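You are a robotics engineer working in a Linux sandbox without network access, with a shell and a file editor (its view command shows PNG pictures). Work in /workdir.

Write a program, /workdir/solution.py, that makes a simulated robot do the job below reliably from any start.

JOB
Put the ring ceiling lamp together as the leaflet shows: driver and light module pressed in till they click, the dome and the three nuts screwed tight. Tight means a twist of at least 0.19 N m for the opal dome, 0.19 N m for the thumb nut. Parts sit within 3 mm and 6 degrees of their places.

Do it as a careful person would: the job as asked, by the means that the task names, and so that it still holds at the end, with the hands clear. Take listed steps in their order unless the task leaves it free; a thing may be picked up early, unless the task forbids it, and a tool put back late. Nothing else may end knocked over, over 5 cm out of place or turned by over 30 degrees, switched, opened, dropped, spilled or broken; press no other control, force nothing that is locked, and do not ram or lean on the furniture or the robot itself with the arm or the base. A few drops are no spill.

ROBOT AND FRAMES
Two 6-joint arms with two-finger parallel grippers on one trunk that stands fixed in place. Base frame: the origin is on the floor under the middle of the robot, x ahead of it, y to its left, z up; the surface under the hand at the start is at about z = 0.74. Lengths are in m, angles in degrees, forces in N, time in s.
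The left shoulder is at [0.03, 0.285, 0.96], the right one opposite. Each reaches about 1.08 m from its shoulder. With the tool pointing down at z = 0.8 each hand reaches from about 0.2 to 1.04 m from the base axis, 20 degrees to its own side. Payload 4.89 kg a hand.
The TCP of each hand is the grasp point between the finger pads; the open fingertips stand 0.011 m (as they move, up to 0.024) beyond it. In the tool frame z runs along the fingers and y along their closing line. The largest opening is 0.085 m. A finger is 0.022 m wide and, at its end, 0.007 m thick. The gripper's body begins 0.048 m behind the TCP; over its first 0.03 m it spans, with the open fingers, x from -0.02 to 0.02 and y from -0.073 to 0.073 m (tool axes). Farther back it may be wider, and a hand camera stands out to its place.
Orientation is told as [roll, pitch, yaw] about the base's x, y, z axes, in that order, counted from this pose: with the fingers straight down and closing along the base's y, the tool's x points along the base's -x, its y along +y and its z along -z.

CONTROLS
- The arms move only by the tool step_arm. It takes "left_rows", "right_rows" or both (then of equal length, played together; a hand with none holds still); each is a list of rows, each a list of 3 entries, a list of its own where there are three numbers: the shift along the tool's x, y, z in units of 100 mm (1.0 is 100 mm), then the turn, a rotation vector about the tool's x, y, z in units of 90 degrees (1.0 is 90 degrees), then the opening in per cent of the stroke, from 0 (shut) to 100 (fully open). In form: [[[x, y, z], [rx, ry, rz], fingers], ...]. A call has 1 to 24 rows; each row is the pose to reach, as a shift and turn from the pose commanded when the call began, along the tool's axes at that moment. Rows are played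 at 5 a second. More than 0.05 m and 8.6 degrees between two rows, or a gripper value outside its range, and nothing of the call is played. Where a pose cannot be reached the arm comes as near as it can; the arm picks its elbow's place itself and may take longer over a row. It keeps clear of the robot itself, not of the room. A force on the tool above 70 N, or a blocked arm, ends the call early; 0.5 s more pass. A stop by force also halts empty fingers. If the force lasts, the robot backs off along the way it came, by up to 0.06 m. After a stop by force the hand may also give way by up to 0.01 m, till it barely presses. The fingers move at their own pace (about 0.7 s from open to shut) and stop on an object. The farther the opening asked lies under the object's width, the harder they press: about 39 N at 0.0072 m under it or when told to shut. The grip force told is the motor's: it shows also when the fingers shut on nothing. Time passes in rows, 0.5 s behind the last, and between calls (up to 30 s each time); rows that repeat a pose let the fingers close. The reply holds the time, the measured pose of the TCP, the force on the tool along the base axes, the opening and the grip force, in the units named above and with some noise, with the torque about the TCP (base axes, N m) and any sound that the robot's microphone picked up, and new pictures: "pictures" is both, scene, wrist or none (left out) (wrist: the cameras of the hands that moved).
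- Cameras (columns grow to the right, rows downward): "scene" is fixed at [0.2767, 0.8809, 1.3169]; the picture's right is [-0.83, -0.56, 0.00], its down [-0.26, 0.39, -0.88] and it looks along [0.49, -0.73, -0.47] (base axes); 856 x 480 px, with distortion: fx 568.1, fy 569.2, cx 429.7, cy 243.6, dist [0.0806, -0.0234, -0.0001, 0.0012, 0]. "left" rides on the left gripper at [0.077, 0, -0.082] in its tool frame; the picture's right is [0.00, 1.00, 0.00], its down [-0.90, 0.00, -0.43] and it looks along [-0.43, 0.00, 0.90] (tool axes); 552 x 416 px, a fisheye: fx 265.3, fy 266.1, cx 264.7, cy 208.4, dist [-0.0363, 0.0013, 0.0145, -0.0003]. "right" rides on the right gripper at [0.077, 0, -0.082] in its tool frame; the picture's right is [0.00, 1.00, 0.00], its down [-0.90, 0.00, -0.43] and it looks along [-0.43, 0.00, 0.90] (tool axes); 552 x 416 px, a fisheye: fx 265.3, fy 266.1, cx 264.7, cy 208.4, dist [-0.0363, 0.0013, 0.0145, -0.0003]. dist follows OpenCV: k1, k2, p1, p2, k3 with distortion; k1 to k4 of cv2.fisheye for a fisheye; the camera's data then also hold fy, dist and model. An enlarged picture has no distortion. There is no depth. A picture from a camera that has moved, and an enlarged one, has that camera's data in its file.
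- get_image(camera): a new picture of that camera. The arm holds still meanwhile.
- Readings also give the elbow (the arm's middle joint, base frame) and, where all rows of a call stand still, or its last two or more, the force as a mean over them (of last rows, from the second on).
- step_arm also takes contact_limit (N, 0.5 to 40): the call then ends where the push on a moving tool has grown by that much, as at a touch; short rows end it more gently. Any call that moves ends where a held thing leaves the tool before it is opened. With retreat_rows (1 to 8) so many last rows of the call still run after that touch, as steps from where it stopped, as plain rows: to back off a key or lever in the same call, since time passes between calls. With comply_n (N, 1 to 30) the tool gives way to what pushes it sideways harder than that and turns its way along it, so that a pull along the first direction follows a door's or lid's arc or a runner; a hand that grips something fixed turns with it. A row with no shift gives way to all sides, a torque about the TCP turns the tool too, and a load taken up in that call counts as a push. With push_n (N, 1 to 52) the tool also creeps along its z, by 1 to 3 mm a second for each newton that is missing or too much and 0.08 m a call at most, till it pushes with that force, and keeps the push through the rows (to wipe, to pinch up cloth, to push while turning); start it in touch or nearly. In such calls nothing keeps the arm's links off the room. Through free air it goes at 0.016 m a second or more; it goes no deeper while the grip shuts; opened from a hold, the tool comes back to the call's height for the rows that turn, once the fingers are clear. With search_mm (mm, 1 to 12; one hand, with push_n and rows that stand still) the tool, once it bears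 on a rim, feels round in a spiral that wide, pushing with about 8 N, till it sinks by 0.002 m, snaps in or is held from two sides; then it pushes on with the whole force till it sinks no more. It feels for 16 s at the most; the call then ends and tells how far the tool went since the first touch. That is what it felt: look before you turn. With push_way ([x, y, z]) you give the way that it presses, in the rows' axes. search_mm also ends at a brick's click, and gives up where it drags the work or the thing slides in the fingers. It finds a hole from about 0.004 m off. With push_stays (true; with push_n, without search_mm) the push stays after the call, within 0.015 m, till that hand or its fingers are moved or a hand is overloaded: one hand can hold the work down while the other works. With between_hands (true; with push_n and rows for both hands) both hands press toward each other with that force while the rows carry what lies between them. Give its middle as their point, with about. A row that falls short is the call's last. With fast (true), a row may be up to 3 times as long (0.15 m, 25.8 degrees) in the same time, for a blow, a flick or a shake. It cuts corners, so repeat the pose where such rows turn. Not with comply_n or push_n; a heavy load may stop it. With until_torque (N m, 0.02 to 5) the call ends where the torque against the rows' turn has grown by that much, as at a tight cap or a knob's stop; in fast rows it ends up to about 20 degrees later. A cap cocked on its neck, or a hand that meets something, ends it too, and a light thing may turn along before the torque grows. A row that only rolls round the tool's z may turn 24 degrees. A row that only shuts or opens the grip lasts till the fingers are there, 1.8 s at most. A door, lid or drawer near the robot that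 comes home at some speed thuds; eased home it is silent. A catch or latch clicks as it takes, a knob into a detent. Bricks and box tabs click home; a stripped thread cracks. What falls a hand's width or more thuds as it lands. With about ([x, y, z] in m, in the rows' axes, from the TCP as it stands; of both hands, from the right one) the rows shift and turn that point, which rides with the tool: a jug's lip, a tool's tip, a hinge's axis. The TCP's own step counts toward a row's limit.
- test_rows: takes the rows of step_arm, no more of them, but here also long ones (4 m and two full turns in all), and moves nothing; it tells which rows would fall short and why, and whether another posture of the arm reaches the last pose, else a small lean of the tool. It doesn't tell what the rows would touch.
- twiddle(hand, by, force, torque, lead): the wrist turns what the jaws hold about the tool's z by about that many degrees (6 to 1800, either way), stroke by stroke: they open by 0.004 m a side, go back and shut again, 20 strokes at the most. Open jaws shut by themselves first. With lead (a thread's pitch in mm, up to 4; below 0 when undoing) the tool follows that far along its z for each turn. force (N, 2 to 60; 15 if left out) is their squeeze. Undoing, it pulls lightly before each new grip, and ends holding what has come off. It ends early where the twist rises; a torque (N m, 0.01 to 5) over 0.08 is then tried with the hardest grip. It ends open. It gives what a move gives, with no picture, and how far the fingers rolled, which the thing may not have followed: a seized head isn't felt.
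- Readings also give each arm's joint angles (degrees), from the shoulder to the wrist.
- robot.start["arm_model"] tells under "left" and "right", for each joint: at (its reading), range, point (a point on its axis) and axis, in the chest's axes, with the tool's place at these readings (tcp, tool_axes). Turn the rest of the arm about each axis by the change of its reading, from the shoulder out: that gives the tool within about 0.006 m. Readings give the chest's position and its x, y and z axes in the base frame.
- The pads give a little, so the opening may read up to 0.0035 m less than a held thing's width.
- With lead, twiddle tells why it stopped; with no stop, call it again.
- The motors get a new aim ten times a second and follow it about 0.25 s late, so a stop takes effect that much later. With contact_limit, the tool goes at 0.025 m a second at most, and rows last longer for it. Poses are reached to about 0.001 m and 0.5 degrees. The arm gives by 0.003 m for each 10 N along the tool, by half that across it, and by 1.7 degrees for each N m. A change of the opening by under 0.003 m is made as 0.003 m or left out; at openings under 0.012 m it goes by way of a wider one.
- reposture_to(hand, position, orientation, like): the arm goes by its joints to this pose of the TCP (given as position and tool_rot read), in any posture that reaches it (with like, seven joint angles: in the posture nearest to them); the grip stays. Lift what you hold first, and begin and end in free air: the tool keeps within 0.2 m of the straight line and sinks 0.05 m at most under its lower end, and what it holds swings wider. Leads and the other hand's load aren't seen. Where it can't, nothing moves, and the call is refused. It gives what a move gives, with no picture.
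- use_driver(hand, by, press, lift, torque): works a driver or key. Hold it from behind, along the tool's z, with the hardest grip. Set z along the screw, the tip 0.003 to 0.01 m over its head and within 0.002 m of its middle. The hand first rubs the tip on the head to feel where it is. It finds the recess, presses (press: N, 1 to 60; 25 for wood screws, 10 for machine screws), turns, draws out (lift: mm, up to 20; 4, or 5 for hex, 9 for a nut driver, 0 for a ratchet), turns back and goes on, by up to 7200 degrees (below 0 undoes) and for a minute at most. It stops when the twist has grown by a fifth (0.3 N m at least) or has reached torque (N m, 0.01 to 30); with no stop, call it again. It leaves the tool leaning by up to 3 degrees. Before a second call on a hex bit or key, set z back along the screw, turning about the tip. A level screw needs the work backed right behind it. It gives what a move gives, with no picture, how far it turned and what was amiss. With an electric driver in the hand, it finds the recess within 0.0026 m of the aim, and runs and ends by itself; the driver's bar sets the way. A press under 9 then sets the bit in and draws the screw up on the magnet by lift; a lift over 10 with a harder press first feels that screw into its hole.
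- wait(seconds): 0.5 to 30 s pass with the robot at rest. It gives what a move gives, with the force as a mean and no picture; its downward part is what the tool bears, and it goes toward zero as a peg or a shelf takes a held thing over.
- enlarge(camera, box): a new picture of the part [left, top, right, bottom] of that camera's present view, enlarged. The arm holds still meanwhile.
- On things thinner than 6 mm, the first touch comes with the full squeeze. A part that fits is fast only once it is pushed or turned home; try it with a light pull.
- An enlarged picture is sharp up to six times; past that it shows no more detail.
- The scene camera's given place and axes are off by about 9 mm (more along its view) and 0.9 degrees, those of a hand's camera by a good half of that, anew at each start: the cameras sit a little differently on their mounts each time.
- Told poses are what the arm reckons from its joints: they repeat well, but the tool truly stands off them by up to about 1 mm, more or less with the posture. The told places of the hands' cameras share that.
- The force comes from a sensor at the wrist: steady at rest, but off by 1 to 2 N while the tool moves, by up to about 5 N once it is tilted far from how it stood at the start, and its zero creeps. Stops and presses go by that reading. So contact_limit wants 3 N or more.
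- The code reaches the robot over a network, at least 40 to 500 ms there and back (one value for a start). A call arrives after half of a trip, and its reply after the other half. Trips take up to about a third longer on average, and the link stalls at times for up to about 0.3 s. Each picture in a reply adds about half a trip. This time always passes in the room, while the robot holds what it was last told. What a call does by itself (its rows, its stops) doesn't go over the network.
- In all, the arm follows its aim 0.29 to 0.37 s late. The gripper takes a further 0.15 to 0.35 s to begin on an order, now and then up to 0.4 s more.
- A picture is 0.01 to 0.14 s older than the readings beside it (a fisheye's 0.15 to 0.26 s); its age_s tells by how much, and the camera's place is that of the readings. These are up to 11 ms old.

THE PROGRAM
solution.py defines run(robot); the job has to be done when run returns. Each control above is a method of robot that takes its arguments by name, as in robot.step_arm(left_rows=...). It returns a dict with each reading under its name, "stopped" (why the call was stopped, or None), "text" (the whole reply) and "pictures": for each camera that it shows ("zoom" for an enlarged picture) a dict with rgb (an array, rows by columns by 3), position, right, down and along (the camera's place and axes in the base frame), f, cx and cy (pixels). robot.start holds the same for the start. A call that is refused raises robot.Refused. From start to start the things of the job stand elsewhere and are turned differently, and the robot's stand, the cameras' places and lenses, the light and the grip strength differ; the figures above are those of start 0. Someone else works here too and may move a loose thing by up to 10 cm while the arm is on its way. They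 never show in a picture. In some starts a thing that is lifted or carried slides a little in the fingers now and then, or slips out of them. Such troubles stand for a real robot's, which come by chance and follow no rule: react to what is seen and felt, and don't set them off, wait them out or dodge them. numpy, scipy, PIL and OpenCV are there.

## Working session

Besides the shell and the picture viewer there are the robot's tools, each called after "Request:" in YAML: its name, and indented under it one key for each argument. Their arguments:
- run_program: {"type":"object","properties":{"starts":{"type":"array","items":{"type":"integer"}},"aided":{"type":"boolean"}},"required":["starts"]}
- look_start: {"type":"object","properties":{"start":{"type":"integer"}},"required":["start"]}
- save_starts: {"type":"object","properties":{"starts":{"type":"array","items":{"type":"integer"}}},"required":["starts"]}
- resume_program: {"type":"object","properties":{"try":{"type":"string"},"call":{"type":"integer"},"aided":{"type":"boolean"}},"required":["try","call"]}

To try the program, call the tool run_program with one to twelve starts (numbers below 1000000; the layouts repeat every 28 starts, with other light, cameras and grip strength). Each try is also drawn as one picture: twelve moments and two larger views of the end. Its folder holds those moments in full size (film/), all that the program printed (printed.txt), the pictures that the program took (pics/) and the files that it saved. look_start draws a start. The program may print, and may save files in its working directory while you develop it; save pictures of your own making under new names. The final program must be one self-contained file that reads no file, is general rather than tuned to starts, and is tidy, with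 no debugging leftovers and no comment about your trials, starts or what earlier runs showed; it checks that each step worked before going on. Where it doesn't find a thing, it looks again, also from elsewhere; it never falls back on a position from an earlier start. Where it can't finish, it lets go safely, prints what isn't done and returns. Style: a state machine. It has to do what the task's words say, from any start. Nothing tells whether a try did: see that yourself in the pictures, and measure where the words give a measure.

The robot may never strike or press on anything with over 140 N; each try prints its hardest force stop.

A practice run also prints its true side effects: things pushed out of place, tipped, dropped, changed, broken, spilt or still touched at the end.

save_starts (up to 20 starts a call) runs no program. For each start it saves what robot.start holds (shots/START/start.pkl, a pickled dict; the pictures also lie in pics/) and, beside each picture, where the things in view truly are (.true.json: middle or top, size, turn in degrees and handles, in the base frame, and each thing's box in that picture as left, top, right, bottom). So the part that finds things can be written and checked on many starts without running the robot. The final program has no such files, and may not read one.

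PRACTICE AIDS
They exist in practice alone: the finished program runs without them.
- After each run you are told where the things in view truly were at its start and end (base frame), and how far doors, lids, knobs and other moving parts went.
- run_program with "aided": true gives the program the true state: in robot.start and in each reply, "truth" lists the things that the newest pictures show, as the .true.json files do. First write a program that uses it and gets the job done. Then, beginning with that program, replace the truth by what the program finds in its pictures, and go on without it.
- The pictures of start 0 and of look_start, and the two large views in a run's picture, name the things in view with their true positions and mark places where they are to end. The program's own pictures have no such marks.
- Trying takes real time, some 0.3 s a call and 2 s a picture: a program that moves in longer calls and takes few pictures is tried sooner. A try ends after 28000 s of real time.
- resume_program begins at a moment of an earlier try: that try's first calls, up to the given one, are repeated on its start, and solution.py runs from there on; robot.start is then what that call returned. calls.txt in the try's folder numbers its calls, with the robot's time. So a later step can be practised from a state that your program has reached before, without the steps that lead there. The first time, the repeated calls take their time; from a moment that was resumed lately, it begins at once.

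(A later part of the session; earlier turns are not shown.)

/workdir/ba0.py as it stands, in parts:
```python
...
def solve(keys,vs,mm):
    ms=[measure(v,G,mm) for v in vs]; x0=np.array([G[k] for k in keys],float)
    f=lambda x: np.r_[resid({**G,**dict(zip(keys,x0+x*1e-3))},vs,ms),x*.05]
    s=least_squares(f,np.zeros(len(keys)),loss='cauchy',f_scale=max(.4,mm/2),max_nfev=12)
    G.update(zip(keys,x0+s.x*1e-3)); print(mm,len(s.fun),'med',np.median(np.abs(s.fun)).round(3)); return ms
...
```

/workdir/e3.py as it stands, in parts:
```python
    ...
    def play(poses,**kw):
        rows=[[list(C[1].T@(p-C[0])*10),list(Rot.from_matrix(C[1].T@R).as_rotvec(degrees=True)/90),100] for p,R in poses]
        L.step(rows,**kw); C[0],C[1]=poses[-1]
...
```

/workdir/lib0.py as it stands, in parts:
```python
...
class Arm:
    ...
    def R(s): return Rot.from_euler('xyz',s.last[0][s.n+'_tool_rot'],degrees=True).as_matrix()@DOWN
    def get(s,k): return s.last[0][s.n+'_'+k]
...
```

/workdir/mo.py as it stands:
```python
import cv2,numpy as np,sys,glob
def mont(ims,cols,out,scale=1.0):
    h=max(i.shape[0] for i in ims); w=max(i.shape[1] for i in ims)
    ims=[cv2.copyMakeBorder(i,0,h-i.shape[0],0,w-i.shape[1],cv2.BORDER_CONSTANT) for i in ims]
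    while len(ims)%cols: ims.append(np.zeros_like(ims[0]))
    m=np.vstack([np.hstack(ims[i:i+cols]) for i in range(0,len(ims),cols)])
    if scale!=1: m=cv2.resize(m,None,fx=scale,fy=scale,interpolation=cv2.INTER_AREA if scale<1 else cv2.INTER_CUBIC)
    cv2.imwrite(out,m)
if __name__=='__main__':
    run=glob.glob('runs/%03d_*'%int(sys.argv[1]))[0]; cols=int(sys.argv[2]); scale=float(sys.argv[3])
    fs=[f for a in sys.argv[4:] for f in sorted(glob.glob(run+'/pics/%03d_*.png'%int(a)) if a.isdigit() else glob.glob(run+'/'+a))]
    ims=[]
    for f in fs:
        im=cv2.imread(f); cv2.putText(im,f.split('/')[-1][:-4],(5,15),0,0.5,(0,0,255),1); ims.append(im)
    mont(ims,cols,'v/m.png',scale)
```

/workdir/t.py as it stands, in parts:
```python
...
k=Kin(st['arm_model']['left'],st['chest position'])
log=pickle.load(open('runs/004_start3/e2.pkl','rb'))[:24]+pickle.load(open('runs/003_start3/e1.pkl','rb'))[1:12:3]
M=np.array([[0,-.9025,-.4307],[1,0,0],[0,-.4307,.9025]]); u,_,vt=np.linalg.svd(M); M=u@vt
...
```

Request:
run_program:
  starts: [2]

```text
start 2: the program ran to its end; ended at 193 s after 129 calls; force stops 0; side effects: none; picture: runs/005_start2/film.png
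truly, at the start (base frame, m): lamp canopy middle [0.87, 0.104, 0.796], turned -89.0 degrees; cover plate middle [0.878, 0.306, 0.748], turned -94.0 degrees; small light ring middle [0.738, 0.551, 0.754], turned -17.0 degrees; large light ring middle [0.911, -0.251, 0.754], turned -94.0 degrees; spacer sleeve middle [0.751, 0.194, 0.753], turned 173.0 degrees; spacer sleeve middle [0.706, 0.312, 0.753], turned 22.0 degrees; spacer sleeve middle [0.645, 0.099, 0.753], turned 19.0 degrees; lamp driver middle [0.726, -0.071, 0.75], turned -172.0 degrees; light module middle [0.716, 0.032, 0.752], turned -158.0 degrees; opal dome middle [0.997, -0.038, 0.76], turned -156.0 degrees; thumb nut middle [0.826, -0.019, 0.749], turned -113.0 degrees; thumb nut middle [0.652, -0.121, 0.749], turned 24.0 degrees; thumb nut middle [0.743, 0.108, 0.749], turned 138.0 degrees
truly, at the end (base frame, m): lamp canopy middle [0.87, 0.104, 0.796], turned -89.0 degrees; cover plate middle [0.878, 0.306, 0.748], turned -94.0 degrees; small light ring middle [0.738, 0.551, 0.754], turned -17.0 degrees; large light ring middle [0.911, -0.251, 0.754], turned -94.0 degrees; spacer sleeve middle [0.751, 0.194, 0.753], turned 173.0 degrees; spacer sleeve middle [0.706, 0.312, 0.753], turned 22.0 degrees; spacer sleeve middle [0.645, 0.099, 0.753], turned 19.0 degrees; lamp driver middle [0.726, -0.071, 0.75], turned -172.0 degrees; light module middle [0.716, 0.032, 0.752], turned -158.0 degrees; opal dome middle [0.997, -0.038, 0.76], turned -156.0 degrees; thumb nut middle [0.826, -0.019, 0.749], turned -113.0 degrees; thumb nut middle [0.652, -0.121, 0.749], turned 24.0 degrees; thumb nut middle [0.743, 0.108, 0.749], turned 138.0 degrees
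[-0.1 -0.4  0.3  0.1  0.1 -0. ]
direct mean [ 0.33  0.07  0.26 -0.04  0.04  0.05] sd [0.28 0.15 0.25 0.1  0.15 0.12]
[[ 0.3   0.34 -0.13 -0.04 -0.03  0.08]
 [ 0.45  0.16  0.45  0.04  0.06  0.29]
 [ 0.74  0.13  0.76 -0.05 -0.13  0.12]
 [-0.1  -0.18  0.27  0.05  0.26 -0.09]
 [-0.12 -0.07  0.32 -0.06 -0.17 -0.1 ]
 [ 0.49  0.09  0.12 -0.24 -0.05  0.08]
 [ 0.41 -0.02  0.03  0.09  0.16  0.06]
 [ 0.45  0.1   0.27 -0.08  0.25 -0.04]]
slow mean [ 0.23  0.05  0.01 -0.04  0.01  0.02] sd [0.26 0.18 0.26 0.07 0.19 0.16]
above mean [-0.03  0.27  0.34 -0.07  0.03  0.05] sd [0.23 0.13 0.15 0.08 0.17 0.08]
dither mean [-0.07  0.32 -0.28 -0.06  0.03 -0.05] sd [0.39 0.11 0.24 0.08 0.07 0.06]
dither2 mean [ 0.48  0.48 -0.03 -0.11  0.08  0.11] sd [0.16 0.25 0.32 0.11 0.12 0.18]
[[ 0.51  0.09  0.24 -0.04  0.09  0.06]
 [ 0.37  0.48 -0.26 -0.07  0.16  0.11]
 [ 0.18  0.58 -0.4  -0.24 -0.11 -0.09]
 [ 0.38  0.5  -0.3   0.05  0.12  0.11]
 [ 0.51  0.92 -0.3  -0.33  0.07  0.35]
 [ 0.51  0.64 -0.05 -0.07 -0.09 -0.23]
 [ 0.61  0.46  0.31 -0.02  0.28  0.22]
 [ 0.76  0.17  0.52 -0.12  0.13  0.32]]
['0.7/0.3', '0.2/0.4', '0.5/0.4', '0.8/0.3']
['0.7/0.3', '0.3/0.4', '0.4/0.3', '0.4/0.3']
['0.4/0.2', '0.3/0.2', '0.4/0.5', '0.7/0.1']
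['0.5/0.3', '0.1/0.3', '0.1/0.2', '0.1/0.4']
['0.8/0.2', '0.4/0.2', '0.8/0.3', '0.4/0.3']
['0.2/0.2', '0.3/0.3', '0.3/0.2', '0.2/0.5']
['0.1/0.1', '0.1/0.1', '0.1/0.3', '0.1/0.3']
['0.4/0.2', '0.4/0.3', '0.6/0.3', '0.4/0.3']
iter mean [ 0.35 -0.02  0.16 -0.11 -0.05  0.02] sd [0.27 0.21 0.4  0.14 0.17 0.17]
ramp 0 [0.0, 0.0, 1.3, 1.2, 1.2, 2.2, 2.2, 3.1, 3.0, 2.4, 1.8, 1.8, 0.8, 0.8, 0.8, -0.4]
ramp 1 [0.1, 1.0, 1.7, 1.7, 2.1, 1.9, 2.8, 3.5, 3.5, 2.9, 1.8, 1.9, 1.9, 0.5, 0.6, 0.6]
ramp 2 [0.0, 0.8, 1.4, 1.1, 2.4, 2.4, 2.8, 2.5, 2.6, 2.6, 1.6, 1.7, 1.7, 0.7, 0.8, -0.3]
```

```bash
cd /workdir; head -12 runs/005*/printed.txt
```

```text
[-0.1 -0.4  0.3  0.1  0.1 -0. ]
direct mean [ 0.33  0.07  0.26 -0.04  0.04  0.05] sd [0.28 0.15 0.25 0.1  0.15 0.12]
[[ 0.3   0.34 -0.13 -0.04 -0.03  0.08]
 [ 0.45  0.16  0.45  0.04  0.06  0.29]
 [ 0.74  0.13  0.76 -0.05 -0.13  0.12]
 [-0.1  -0.18  0.27  0.05  0.26 -0.09]
 [-0.12 -0.07  0.32 -0.06 -0.17 -0.1 ]
 [ 0.49  0.09  0.12 -0.24 -0.05  0.08]
 [ 0.41 -0.02  0.03  0.09  0.16  0.06]
 [ 0.45  0.1   0.27 -0.08  0.25 -0.04]]
slow mean [ 0.23  0.05  0.01 -0.04  0.01  0.02] sd [0.26 0.18 0.26 0.07 0.19 0.16]
above mean [-0.03  0.27  0.34 -0.07  0.03  0.05] sd [0.23 0.13 0.15 0.08 0.17 0.08]
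```

```bash
cd /workdir; mkdir -p src; cat > src/a_head.py <<'EOF'
"""Assemble the ring ceiling lamp as its leaflet shows.

The left hand builds the lamp; the right hand brings parts that lie beyond the left one's reach.
Every part is found with the hand cameras, by laying a model of its edges over the picture.
Lengths are in metres and angles in degrees, unless a name says otherwise.
"""
import itertools

import cv2
import numpy as np
from scipy import ndimage
from scipy.spatial.transform import Rotation

UP = np.array([0.0, 0.0, 1.0])
DOWN = np.diag([-1.0, 1.0, -1.0])               # the tool's axes with the fingers straight down
CAMERA_AT = np.array([0.077, 0.0, -0.082])      # a hand's camera in its tool frame
CAMERA_AXES = Rotation.from_euler("y", -25.5, degrees=True).as_matrix() @ np.array(
    [[0.0, -1.0, 0.0], [1.0, 0.0, 0.0], [0.0, 0.0, 1.0]])


# ---------------------------------------------------------------------------------------------
# Poses
# ---------------------------------------------------------------------------------------------

def turn(vector):
    """The rotation matrix of a rotation vector in degrees."""
    return Rotation.from_rotvec(np.array(vector, float), degrees=True).as_matrix()


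def turn_of(matrix):
    return Rotation.from_matrix(matrix).as_rotvec(degrees=True)


def spin(angle):
    return turn([0.0, 0.0, angle])


def heading(angle):
    return np.array([np.cos(np.radians(angle)), np.sin(np.radians(angle)), 0.0])


def bearing(vector):
    return float(np.degrees(np.arctan2(vector[1], vector[0])))


def wrap(angle, period=360.0):
    return (angle + period / 2) % period - period / 2


def unit(vectors):
    return vectors / (np.linalg.norm(vectors, axis=-1, keepdims=True) + 1e-12)


def apart(a, b):
    """The level distance between two points."""
    return float(np.hypot(a[0] - b[0], a[1] - b[1]))


def lean_of(axis):
    """The smallest rotation vector that takes the vertical to this axis."""
    across = np.cross(UP, axis)
    return unit(across) * np.degrees(np.arctan2(np.linalg.norm(across), axis[2]))


class Pose:
    """A place and a turn; `a @ b` chains two of them."""

    def __init__(self, p=(0.0, 0.0, 0.0), R=None):
        self.p = np.array(p, float)
        self.R = np.eye(3) if R is None else R

    def __matmul__(self, other):
        return Pose(self.R @ other.p + self.p, self.R @ other.R)

    def inverse(self):
        return Pose(-self.p @ self.R, self.R.T)

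    def out(self, points):
        return np.asarray(points) @ self.R.T + self.p

    def into(self, points):
        return (np.asarray(points) - self.p) @ self.R

    def shifted(self, by):
        return Pose(self.p + by, self.R)

    def at_height(self, z):
        return Pose([self.p[0], self.p[1], z], self.R)

    @property
    def tilt(self):
        return float(np.linalg.norm(lean_of(self.R[:, 2])))

    @property
    def yaw(self):
        return bearing((turn(-lean_of(self.R[:, 2])) @ self.R)[:, 0])

EOF
cat > src/b_shapes.py <<'EOF'

# ---------------------------------------------------------------------------------------------
# The parts' shapes. Each has its origin in the middle of its foot.
# ---------------------------------------------------------------------------------------------

GREY, BRASS, ANY = 0, 1, 2      # what changes at an edge: brightness, yellowness or either
NEAR, FAR, ALL = 1, -1, 0       # the half of a circle that makes an edge, seen from the camera

STUD_CIRCLE, STUD_RADIUS, STUD_TOP = 0.0662, 0.003, 0.112
STUD_ANGLES = (90.0, 210.0, 330.0)
STUDS = [STUD_CIRCLE * heading(angle) for angle in STUD_ANGLES]
MIDDLE = np.zeros(3)


def edge_rows(points, tangents, outward, channel, sign, keyed):
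    """Edge points as rows: point, tangent, outward direction, channel, sign, keyed.

    The sign tells whether the channel rises (1) or falls (-1) outward, or either (0).
    Keyed edges are those that tell how the part is turned about its axis.
    """
    count = len(points)
    return np.c_[points, np.broadcast_to(tangents, (count, 3)), np.broadcast_to(outward, (count, 3)),
                 np.tile([channel, sign, keyed], (count, 1))]


def circle(eye, centre, radius, z, count, half, channel, sign):
    angles = (np.arange(count) + 0.5) * 2 * np.pi / count
    outward = np.c_[np.cos(angles), np.sin(angles), np.zeros(count)]
    points = centre + radius * outward + z * UP
    rows = edge_rows(points, np.cross(UP, outward), outward, channel, sign, centre.any())
    return rows if half == ALL else rows[half * np.sum(unit(eye - points) * outward, 1) > 0.03]


def flanks(eye, centre, radius, low, high, count, channel, sign):
    """The two sides of an upright cylinder."""
    spread = np.degrees(np.arccos(min(radius / max(apart(eye, centre), 1e-6), 1.0)))
    rows = []
    for side in (1, -1):
        outward = heading(bearing(eye - centre) + side * spread)
        points = centre + radius * outward + np.linspace(low, high, count)[:, None] * UP
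        rows.append(edge_rows(points, UP, outward, channel, sign, centre.any()))
    return np.vstack(rows)[:2 * count * (apart(eye, centre) > 0.2 * (eye[2] - high) + radius)]


def line(start, end, outward, count, channel, sign):
    return edge_rows(np.linspace(start, end, count), unit(np.subtract(end, start)), outward, channel, sign, True)


def outline(eye, cloud, count, channel, sign):
    """The outline of the convex body that a cloud of points spans."""
    middle = cloud.mean(0)
    seen = (cloud - eye) @ turn(lean_of(unit(middle - eye)))
    flat = (seen[:, :2] / seen[:, 2:]).astype(np.float32)
    order = cv2.convexHull(flat, returnPoints=False)[:, 0]
    order = np.r_[order, order[0]]
    run = np.r_[0, np.cumsum(np.linalg.norm(np.diff(flat[order], axis=0), axis=1))]
    stops = (np.arange(count) + 0.5) * run[-1] / count
    k = np.searchsorted(run, stops) - 1
    chords = cloud[order[k + 1]] - cloud[order[k]]
    points = cloud[order[k]] + chords * ((stops - run[k]) / (run[k + 1] - run[k]))[:, None]
    return edge_rows(points, unit(chords), unit(points - middle), channel, sign, False)


def lathe(profile, sides=48):
    angles = np.arange(sides) * 2 * np.pi / sides
    return np.vstack([np.c_[r * np.cos(angles), r * np.sin(angles), np.full(sides, z)] for r, z in profile])


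def cap(radius, low, high, power):
    """The profile of a rounded top."""
    return [(radius * np.cos(t) ** power, low + (high - low) * np.sin(t) ** power)
            for t in np.linspace(0.0, 1.5, 10)]

EOF
cat > src/c_view.py <<'EOF'

# ---------------------------------------------------------------------------------------------
# Pictures, and laying a shape over them
# ---------------------------------------------------------------------------------------------

def fingertip(opening):
    """How far the fingertips stand beyond the TCP."""
    return float(np.sqrt(0.0575 ** 2 - (opening / 2 - 0.0054) ** 2) - 0.0332)


def gripper_boxes(opening):
    """The gripper as boxes (lowest corner, highest corner) in the tool frame, fingers first."""
    tip, pad = fingertip(opening), opening / 2
    half = [((-0.011, pad, tip - 0.008), (0.011, pad + 0.008, tip)),
            ((-0.011, pad, tip - 0.038), (0.011, pad + 0.015, tip - 0.007)),
            ((-0.020, pad + 0.002, tip - 0.046), (0.020, pad + 0.017, tip - 0.036)),
            ((-0.020, 0.6 * pad, tip - 0.064), (0.020, pad + 0.034, tip - 0.044)),
            ((-0.020, 0.3 * pad, tip - 0.082), (0.020, 0.6 * pad + 0.051, tip - 0.064)),
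            ((-0.020, 0.0, -0.105), (0.020, 0.074, tip - 0.082))]
    boxes = half + [((a[0], -b[1], a[2]), (b[0], -a[1], b[2])) for a, b in half]
    return np.array(boxes + [((-0.020, -0.030, -0.105), (0.020, 0.030, -0.048)),
                             ((-0.057, -0.040, -0.160), (0.040, 0.040, -0.082)),
                             ((0.040, -0.016, -0.127), (0.104, 0.016, -0.081))])


def behind_boxes(points, eye, boxes):
    rays = (eye - points + 1e-12)[:, None]
    a, b = (boxes[:, 0] - points[:, None]) / rays, (boxes[:, 1] - points[:, None]) / rays
    return (np.maximum(np.minimum(a, b).max(2), 0) < np.minimum(np.maximum(a, b).min(2), 1)).any(1)


def behind_tubes(points, eye, tubes, grow):
    """Which points upright tubes (centre, inner and outer radius, foot, top) hide from the eye."""
    rays = eye - points + 1e-12
    hidden = np.zeros(len(points), bool)
    for centre, inner, outer, low, high in tubes:
        ends = (np.array([[low - grow], [high + grow]]) - points[:, 2]) / rays[:, 2]
        enter, leave = np.maximum(ends.min(0), 0), np.minimum(ends.max(0), 1)
        a = (points - centre + rays * enter[:, None])[:, :2]
        run = (rays * (leave - enter)[:, None])[:, :2]
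        t = np.clip(-np.sum(a * run, 1) / (np.sum(run * run, 1) + 1e-18), 0, 1)
        nearest = np.linalg.norm(a + run * t[:, None], axis=1)
        farthest = np.maximum(np.linalg.norm(a, axis=1), np.linalg.norm(a + run, axis=1))
        hidden |= (leave > enter) & (nearest < outer + grow) & (farthest > inner - grow)
    return hidden


class View:
    """A picture of a hand's camera, with the tool's pose and opening at that moment."""

    def __init__(self, picture, tool_position, opening, mount):
        axes = np.c_[picture["right"], picture["down"], picture["along"]]
        self.tool = Pose(tool_position, Rotation.from_matrix(axes @ CAMERA_AXES.T).as_matrix())
        self.camera = self.tool @ mount
        self.opening = opening
        self.focal = np.array([picture["f"], picture.get("fy", picture["f"])])
        self.centre = np.array([picture["cx"], picture["cy"]])
        self.fisheye = np.array(picture["dist"]) if picture.get("model") == "fisheye" else None
        self.rgb = np.asarray(picture["rgb"], np.float32)
        self.size = np.array(self.rgb.shape[1::-1])
        grey = self.rgb.mean(2)
        logs = np.log(cv2.GaussianBlur(self.rgb, (0, 0), 0.7) + 25)
        self.channels = [np.log(grey + 25), (self.rgb[..., :2].mean(2) - self.rgb[..., 2]) / 100,
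                         logs[..., :2].mean(2) - logs[..., 2]]

    def project(self, points):
        local = self.camera.into(points)
        if self.fisheye is None:
            return local[..., :2] / np.maximum(local[..., 2:], 1e-3) * self.focal + self.centre
        off = np.linalg.norm(local[..., :2], axis=-1, keepdims=True) + 1e-12
        angle = np.arctan2(off, local[..., 2:])
        bent = angle * np.polyval(np.r_[self.fisheye[::-1], 1], angle ** 2)
        return local[..., :2] * bent / off * self.focal + self.centre

    def on_level(self, pixels, z):
        """Where the rays of these pixels meet the level z."""
        flat = (np.asarray(pixels, float) - self.centre) / self.focal
        if self.fisheye is not None:
            angle = bent = np.linalg.norm(flat, axis=-1, keepdims=True) + 1e-12
            for _ in range(8):
                angle = bent / np.polyval(np.r_[self.fisheye[::-1], 1], angle ** 2)
            flat = flat * np.tan(np.minimum(angle, 1.5)) / bent
        rays = np.concatenate([flat, np.ones_like(flat[..., :1])], -1) @ self.camera.R.T
        return self.camera.p + rays * (z - self.camera.p[2]) / np.minimum(rays[..., 2:], -1e-6)

    def shows(self, points, others=()):
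        """Which points lie in the picture, hidden neither by the gripper nor by other things."""
        pixels = self.project(points)
        seen = np.all((pixels > 4) & (pixels < self.size - 5), 1)
        seen &= unit(self.camera.into(points))[:, 2] > np.cos(np.radians(57))
        boxes = gripper_boxes(self.opening)[:-1] + np.array([[-0.001], [0.001]])
        seen &= ~behind_boxes(self.tool.into(points), self.tool.into(self.camera.p), boxes)
        for shape, pose in others:
            seen &= ~behind_tubes(pose.into(points), pose.into(self.camera.p), shape.tubes, 0.0008)
        return seen

    def edges(self, shape, pose, others=()):
        """The shape's visible edge points, their normals across the line of sight, and their kinds."""
        eye = pose.into(self.camera.p)
        rows = shape.edges(eye)
        rows = rows[~behind_tubes(rows[:, :3], eye, shape.blinds, -0.0004)]
        rows = rows[self.shows(pose.out(rows[:, :3]), others)]
        normals = unit(np.cross(rows[:, 3:6], rows[:, :3] - eye))
        normals *= np.sign(np.sum(normals * rows[:, 6:9], 1))[:, None]
        return pose.out(rows[:, :3]), normals @ pose.R.T, rows[:, 9:]

    def slopes(self, pixels, kinds, blur):
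        """How well each place along the rows of pixels (half a pixel apart) suits its kind of edge."""
        x, y = pixels[..., 0].astype(np.float32), pixels[..., 1].astype(np.float32)
        grey, brass, hue = (ndimage.gaussian_filter1d(
            cv2.remap(channel, x, y, cv2.INTER_LINEAR, borderMode=cv2.BORDER_REPLICATE),
            2 * blur, axis=1, order=1) * 5 * blur for channel in self.channels)
        channel, sign = kinds[:, :1], kinds[:, 1:2]
        plain = np.where(channel == BRASS, brass, grey)
        return np.where(channel == ANY, np.hypot(grey, 2.5 * hue), np.where(sign == 0, np.abs(plain), plain * sign))

    def match(self, shape, pose, others, window):
        """Seeks the picture's edge within `window` of each of the shape's edge points.

        Gives the points, their normals, how far along these the edges lie, the size of a pixel
        there, and whether an edge was found.
        """
        points, normals, kinds = self.edges(shape, pose, others)
        if not len(points):
            return points, normals, np.zeros(0), np.zeros(0), np.zeros(0, bool)
        pixel = 1e-4 / np.linalg.norm(self.project(points + 1e-4 * normals) - self.project(points), axis=1)
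        span = np.maximum(window, 2 * pixel)
        reach = int(np.max(2 * span / pixel)) + 7
        offsets = np.arange(-reach, reach + 1) * pixel[:, None] / 2
        slope = self.slopes(self.project(points[:, None] + offsets[..., None] * normals[:, None]), kinds, 0.9)
        peaks = (slope >= np.roll(slope, 1, 1)) & (slope > np.roll(slope, -1, 1)) & (np.abs(offsets) < span[:, None])
        merit = np.where(peaks, np.maximum(slope, 0) * (1 - 0.7 * (offsets / span[:, None]) ** 2), 0)
        rows, best = np.arange(len(points)), np.clip(merit.argmax(1), 1, 2 * reach - 1)
        before, top, after = (slope[rows, best + k] for k in (-1, 0, 1))
        shift = offsets[rows, best] + pixel * (before - after) / np.minimum(4 * (before - 2 * top + after), -1e-9)
        return points, normals, shift, pixel, merit[rows, best] > 0.035


def robust_weights(shift, pixel, found, window):
    noise = np.hypot(0.35 * pixel, 0.00008)
    return found / noise ** 2 / (1 + (shift / np.maximum(2 * noise, window / 2.5)) ** 2) ** 2


class Fit:
    """A shape's pose as the pictures show it, and the share of its edges that lie where they should."""

    def __init__(self, shape, pose, share, count, spread):
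        self.shape, self.pose, self.share, self.count, self.spread = shape, pose, share, count, spread


def fit(views, shape, pose, play, others=(), frame=None, windows=(0.003, 0.002, 0.0015, 0.001, 0.0007)):
    """Moves the shape until its edges lie on those of the pictures.

    `play` tells how far it may be from `pose`: three shifts and three turns along the axes of `frame`.
    """
    frame = np.eye(3) if frame is None else frame
    stiffness = 1 / np.r_[play[:3], np.radians(play[3:])] ** 2
    moved = np.zeros(6)
    for window in windows:
        matches = [view.match(shape, pose, others, window) for view in views]
        points, normals, shift, pixel, found = (np.concatenate(column) for column in zip(*matches))
        levers = np.c_[normals @ frame, np.cross(points - pose.p, normals) @ frame]
        step = np.zeros(6)
        for _ in range(4):
            weights = robust_weights(shift - levers @ step, pixel, found, window) / 8
            normal = levers.T @ (levers * weights[:, None]) + np.diag(stiffness)
            step = np.linalg.solve(normal, levers.T @ (weights * shift) - stiffness * moved)
        moved += step
        pose = Pose(pose.p + frame @ step[:3], turn(np.degrees(frame @ step[3:])) @ pose.R)
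    good = found & (np.abs(shift - levers @ step) < np.maximum(0.9 * pixel, 0.0004))
    return Fit(shape, pose, good.sum() / max(len(good), 12), len(good), np.sqrt(np.diag(np.linalg.inv(normal))))

EOF
cat > ba1.py <<'EOF'
import pickle
for f in('a_head','b_shapes','c_view'): exec(open(f'src/{f}.py').read())
from scipy.optimize import least_squares
from mo import mont
G=pickle.load(open('G0.pkl','rb'))
mount=Pose(CAMERA_AT,CAMERA_AXES)@Pose([G['tx'],G['ty'],G['tz']],turn(np.degrees([G['rx'],G['ry'],G['rz']])))
log=pickle.load(open('runs/004_start3/e2.pkl','rb'))[:24]; log1=pickle.load(open('runs/003_start3/e1.pkl','rb'))
log+=[log1[i] for i in (13,15,17,19,21,23,25)]
def V(tag): return [View(l['pic'],l['p'],.085,mount) for l in log if l['tag']==tag]
class S:
    def __init__(s,f,blinds=()): s.edges=f; s.blinds=blinds; s.tubes=blinds
def dome(g): return S(lambda e: outline(e,lathe([(g['r'],0)]+cap(g['r2'],g['h0'],g['h'],g['pw']*20)),90,ANY,0))
def nut(g): return S(lambda e: outline(e,lathe([(g['rb'],0),(g['r'],g['z0'])]+cap(g['r'],g['h0'],g['h'],g['pw']*20),12),90,BRASS,-1))
def driver(g):
    d=lathe([(np.cos(t),np.sin(t)) for t in np.linspace(-1.57,1.57,7)],16)*g['rr']
    cloud=np.vstack([d+[sx*(g['a']-g['rr']),sy*(g['b']-g['rr']),z] for sx in(1,-1) for sy in(1,-1) for z in(g['rr'],g['h']-g['rr'])])
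    return S(lambda e: outline(e,cloud,90,ANY,0))
def module(g): return S(lambda e: np.vstack([outline(e,lathe([(g['r']-.0005,0),(g['r'],.0005),(g['r'],g['h']-.001),(g['r']-.001,g['h'])]),60,ANY,0),circle(e,MIDDLE,g['rd'],g['hd'],30,ALL,BRASS,-1),circle(e,MIDDLE,g['rw'],g['hw'],30,ALL,GREY,0)]))
def ring(g):
    def f(e):
        rows=[circle(e,MIDDLE,g['ro'],g['h'],90,FAR,GREY,1),circle(e,MIDDLE,g['ro2'],g['h2'],90,NEAR,GREY,1),circle(e,MIDDLE,g['ri'],g['h'],90,NEAR,GREY,-1),circle(e,MIDDLE,g['ri'],g['z0'],90,FAR,GREY,-1)]
        for s in STUDS: rows+=[flanks(e,s,g['rb'],.003,.019,5,GREY,1),circle(e,s,g['rb'],0,16,NEAR,GREY,1),circle(e,s,g['rb'],g['hb'],16,FAR,GREY,1),circle(e,s,.0036,g['hb'],12,ALL,GREY,1)]
        return np.vstack(rows)
    return S(f,[(MIDDLE,g['ri'],g['ro'],g['z0'],g['h'])])
ims=[]
def go(tag,mk,g,xy,yaw):
    vs=V(tag); g.update(x=xy[0],y=xy[1],yaw=yaw/1000); keys=list(g)
    P=lambda g: Pose([g['x'],g['y'],G['table']],spin(g['yaw']*1000))
    for w in(.003,.002,.002,.0015,.001,.001,.0007,.0007):
        ms=[v.match(mk(g),P(g),(),w) for v in vs]; x0=np.array([g[k] for k in keys])
        def res(x):
            gg=dict(zip(keys,x0+x*1e-3)); r=[]
            for v,(p,n,s,px,f) in zip(vs,ms):
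                p2,n2,_=v.edges(mk(gg),P(gg)); q=(p+n*s[:,None])[f]
                dq=unit(q-v.camera.p); d2=unit(p2-v.camera.p); j=np.argmax(dq@d2.T+1e-3*(n[f]@n2.T),1) if tag!='small light ring' else np.argmin(np.linalg.norm(p[f][:,None]-p2[None],axis=2),1)
                r.append(np.sum((q-p2[j])*n2[j],1)/px[f])
            return np.r_[np.concatenate(r),x*.5]
        s=least_squares(res,np.zeros(len(keys)),loss='cauchy',f_scale=max(.5,w*600),max_nfev=4,diff_step=None,jac=lambda x:np.array([(res(x+d*.1)-res(x-d*.1))/.2 for d in np.eye(len(x))]).T)
        g.update(zip(keys,x0+s.x*1e-3))
    print(tag,np.median(np.abs(s.fun)).round(2),{k:round(float(x*1000),2) for k,x in g.items()})
    v=vs[0]; im=v.rgb[:,:,::-1].astype(np.uint8).copy(); p,n,s,px,f=v.match(mk(g),P(g),(),.001)
    for u,ok in zip(v.project(p),f&(np.abs(s)<np.maximum(.9*px,.0004))): cv2.circle(im,tuple((u*16).astype(int)),18,(0,255,0) if ok else (0,0,255),-1,cv2.LINE_AA,4)
    ims.append(im)
go('opal dome',dome,dict(r=.029,r2=.029,h0=.026,h=.04,pw=.045),(.8333,-.0228),0)
go('thumb nut',nut,dict(rb=.009,r=.0125,z0=.004,h0=.013,h=.018,pw=.05),(.606,.3405),164)
go('lamp driver',driver,dict(a=.033,b=.016,h=.02,rr=.002),(.4985,.2885),139)
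go('light module',module,dict(r=.02,h=.022,rd=.009,hd=.0234,rw=.017,hw=.023),(.8432,.1823),0)
go('small light ring',ring,dict(ro=.0985,h=.028,ro2=.0985,h2=.027,ri=.088,z0=.003,rb=.0078,hb=.022),(.5962,.5454),-67)
mont(ims,3,'v/m.png')
EOF
time python3 ba1.py
```

```text
opal dome 0.49 {'r': 29.3, 'r2': 29.19, 'h0': 25.97, 'h': 45.97, 'pw': 72.84, 'x': 833.32, 'y': -22.68, 'yaw': -0.62}
thumb nut 0.75 {'rb': 9.03, 'r': 12.58, 'z0': 4.61, 'h0': 15.25, 'h': 20.05, 'pw': 50.82, 'x': 606.58, 'y': 339.9, 'yaw': 164.27}
lamp driver 0.24 {'a': 33.1, 'b': 16.04, 'h': 20.23, 'rr': 1.95, 'x': 498.87, 'y': 287.7, 'yaw': 138.71}
light module 0.62 {'r': 19.95, 'h': 23.02, 'rd': 9.04, 'hd': 23.4, 'rw': 17.05, 'hw': 22.98, 'x': 843.15, 'y': 182.29, 'yaw': 1.99}
small light ring 0.33 {'ro': 98.21, 'h': 27.26, 'ro2': 98.21, 'h2': 25.64, 'ri': 89.22, 'z0': 1.57, 'rb': 7.67, 'hb': 21.62, 'x': 596.15, 'y': 545.46, 'yaw': -66.97}
real	0m21.084s
user	0m22.732s
sys	0m0.339s
```

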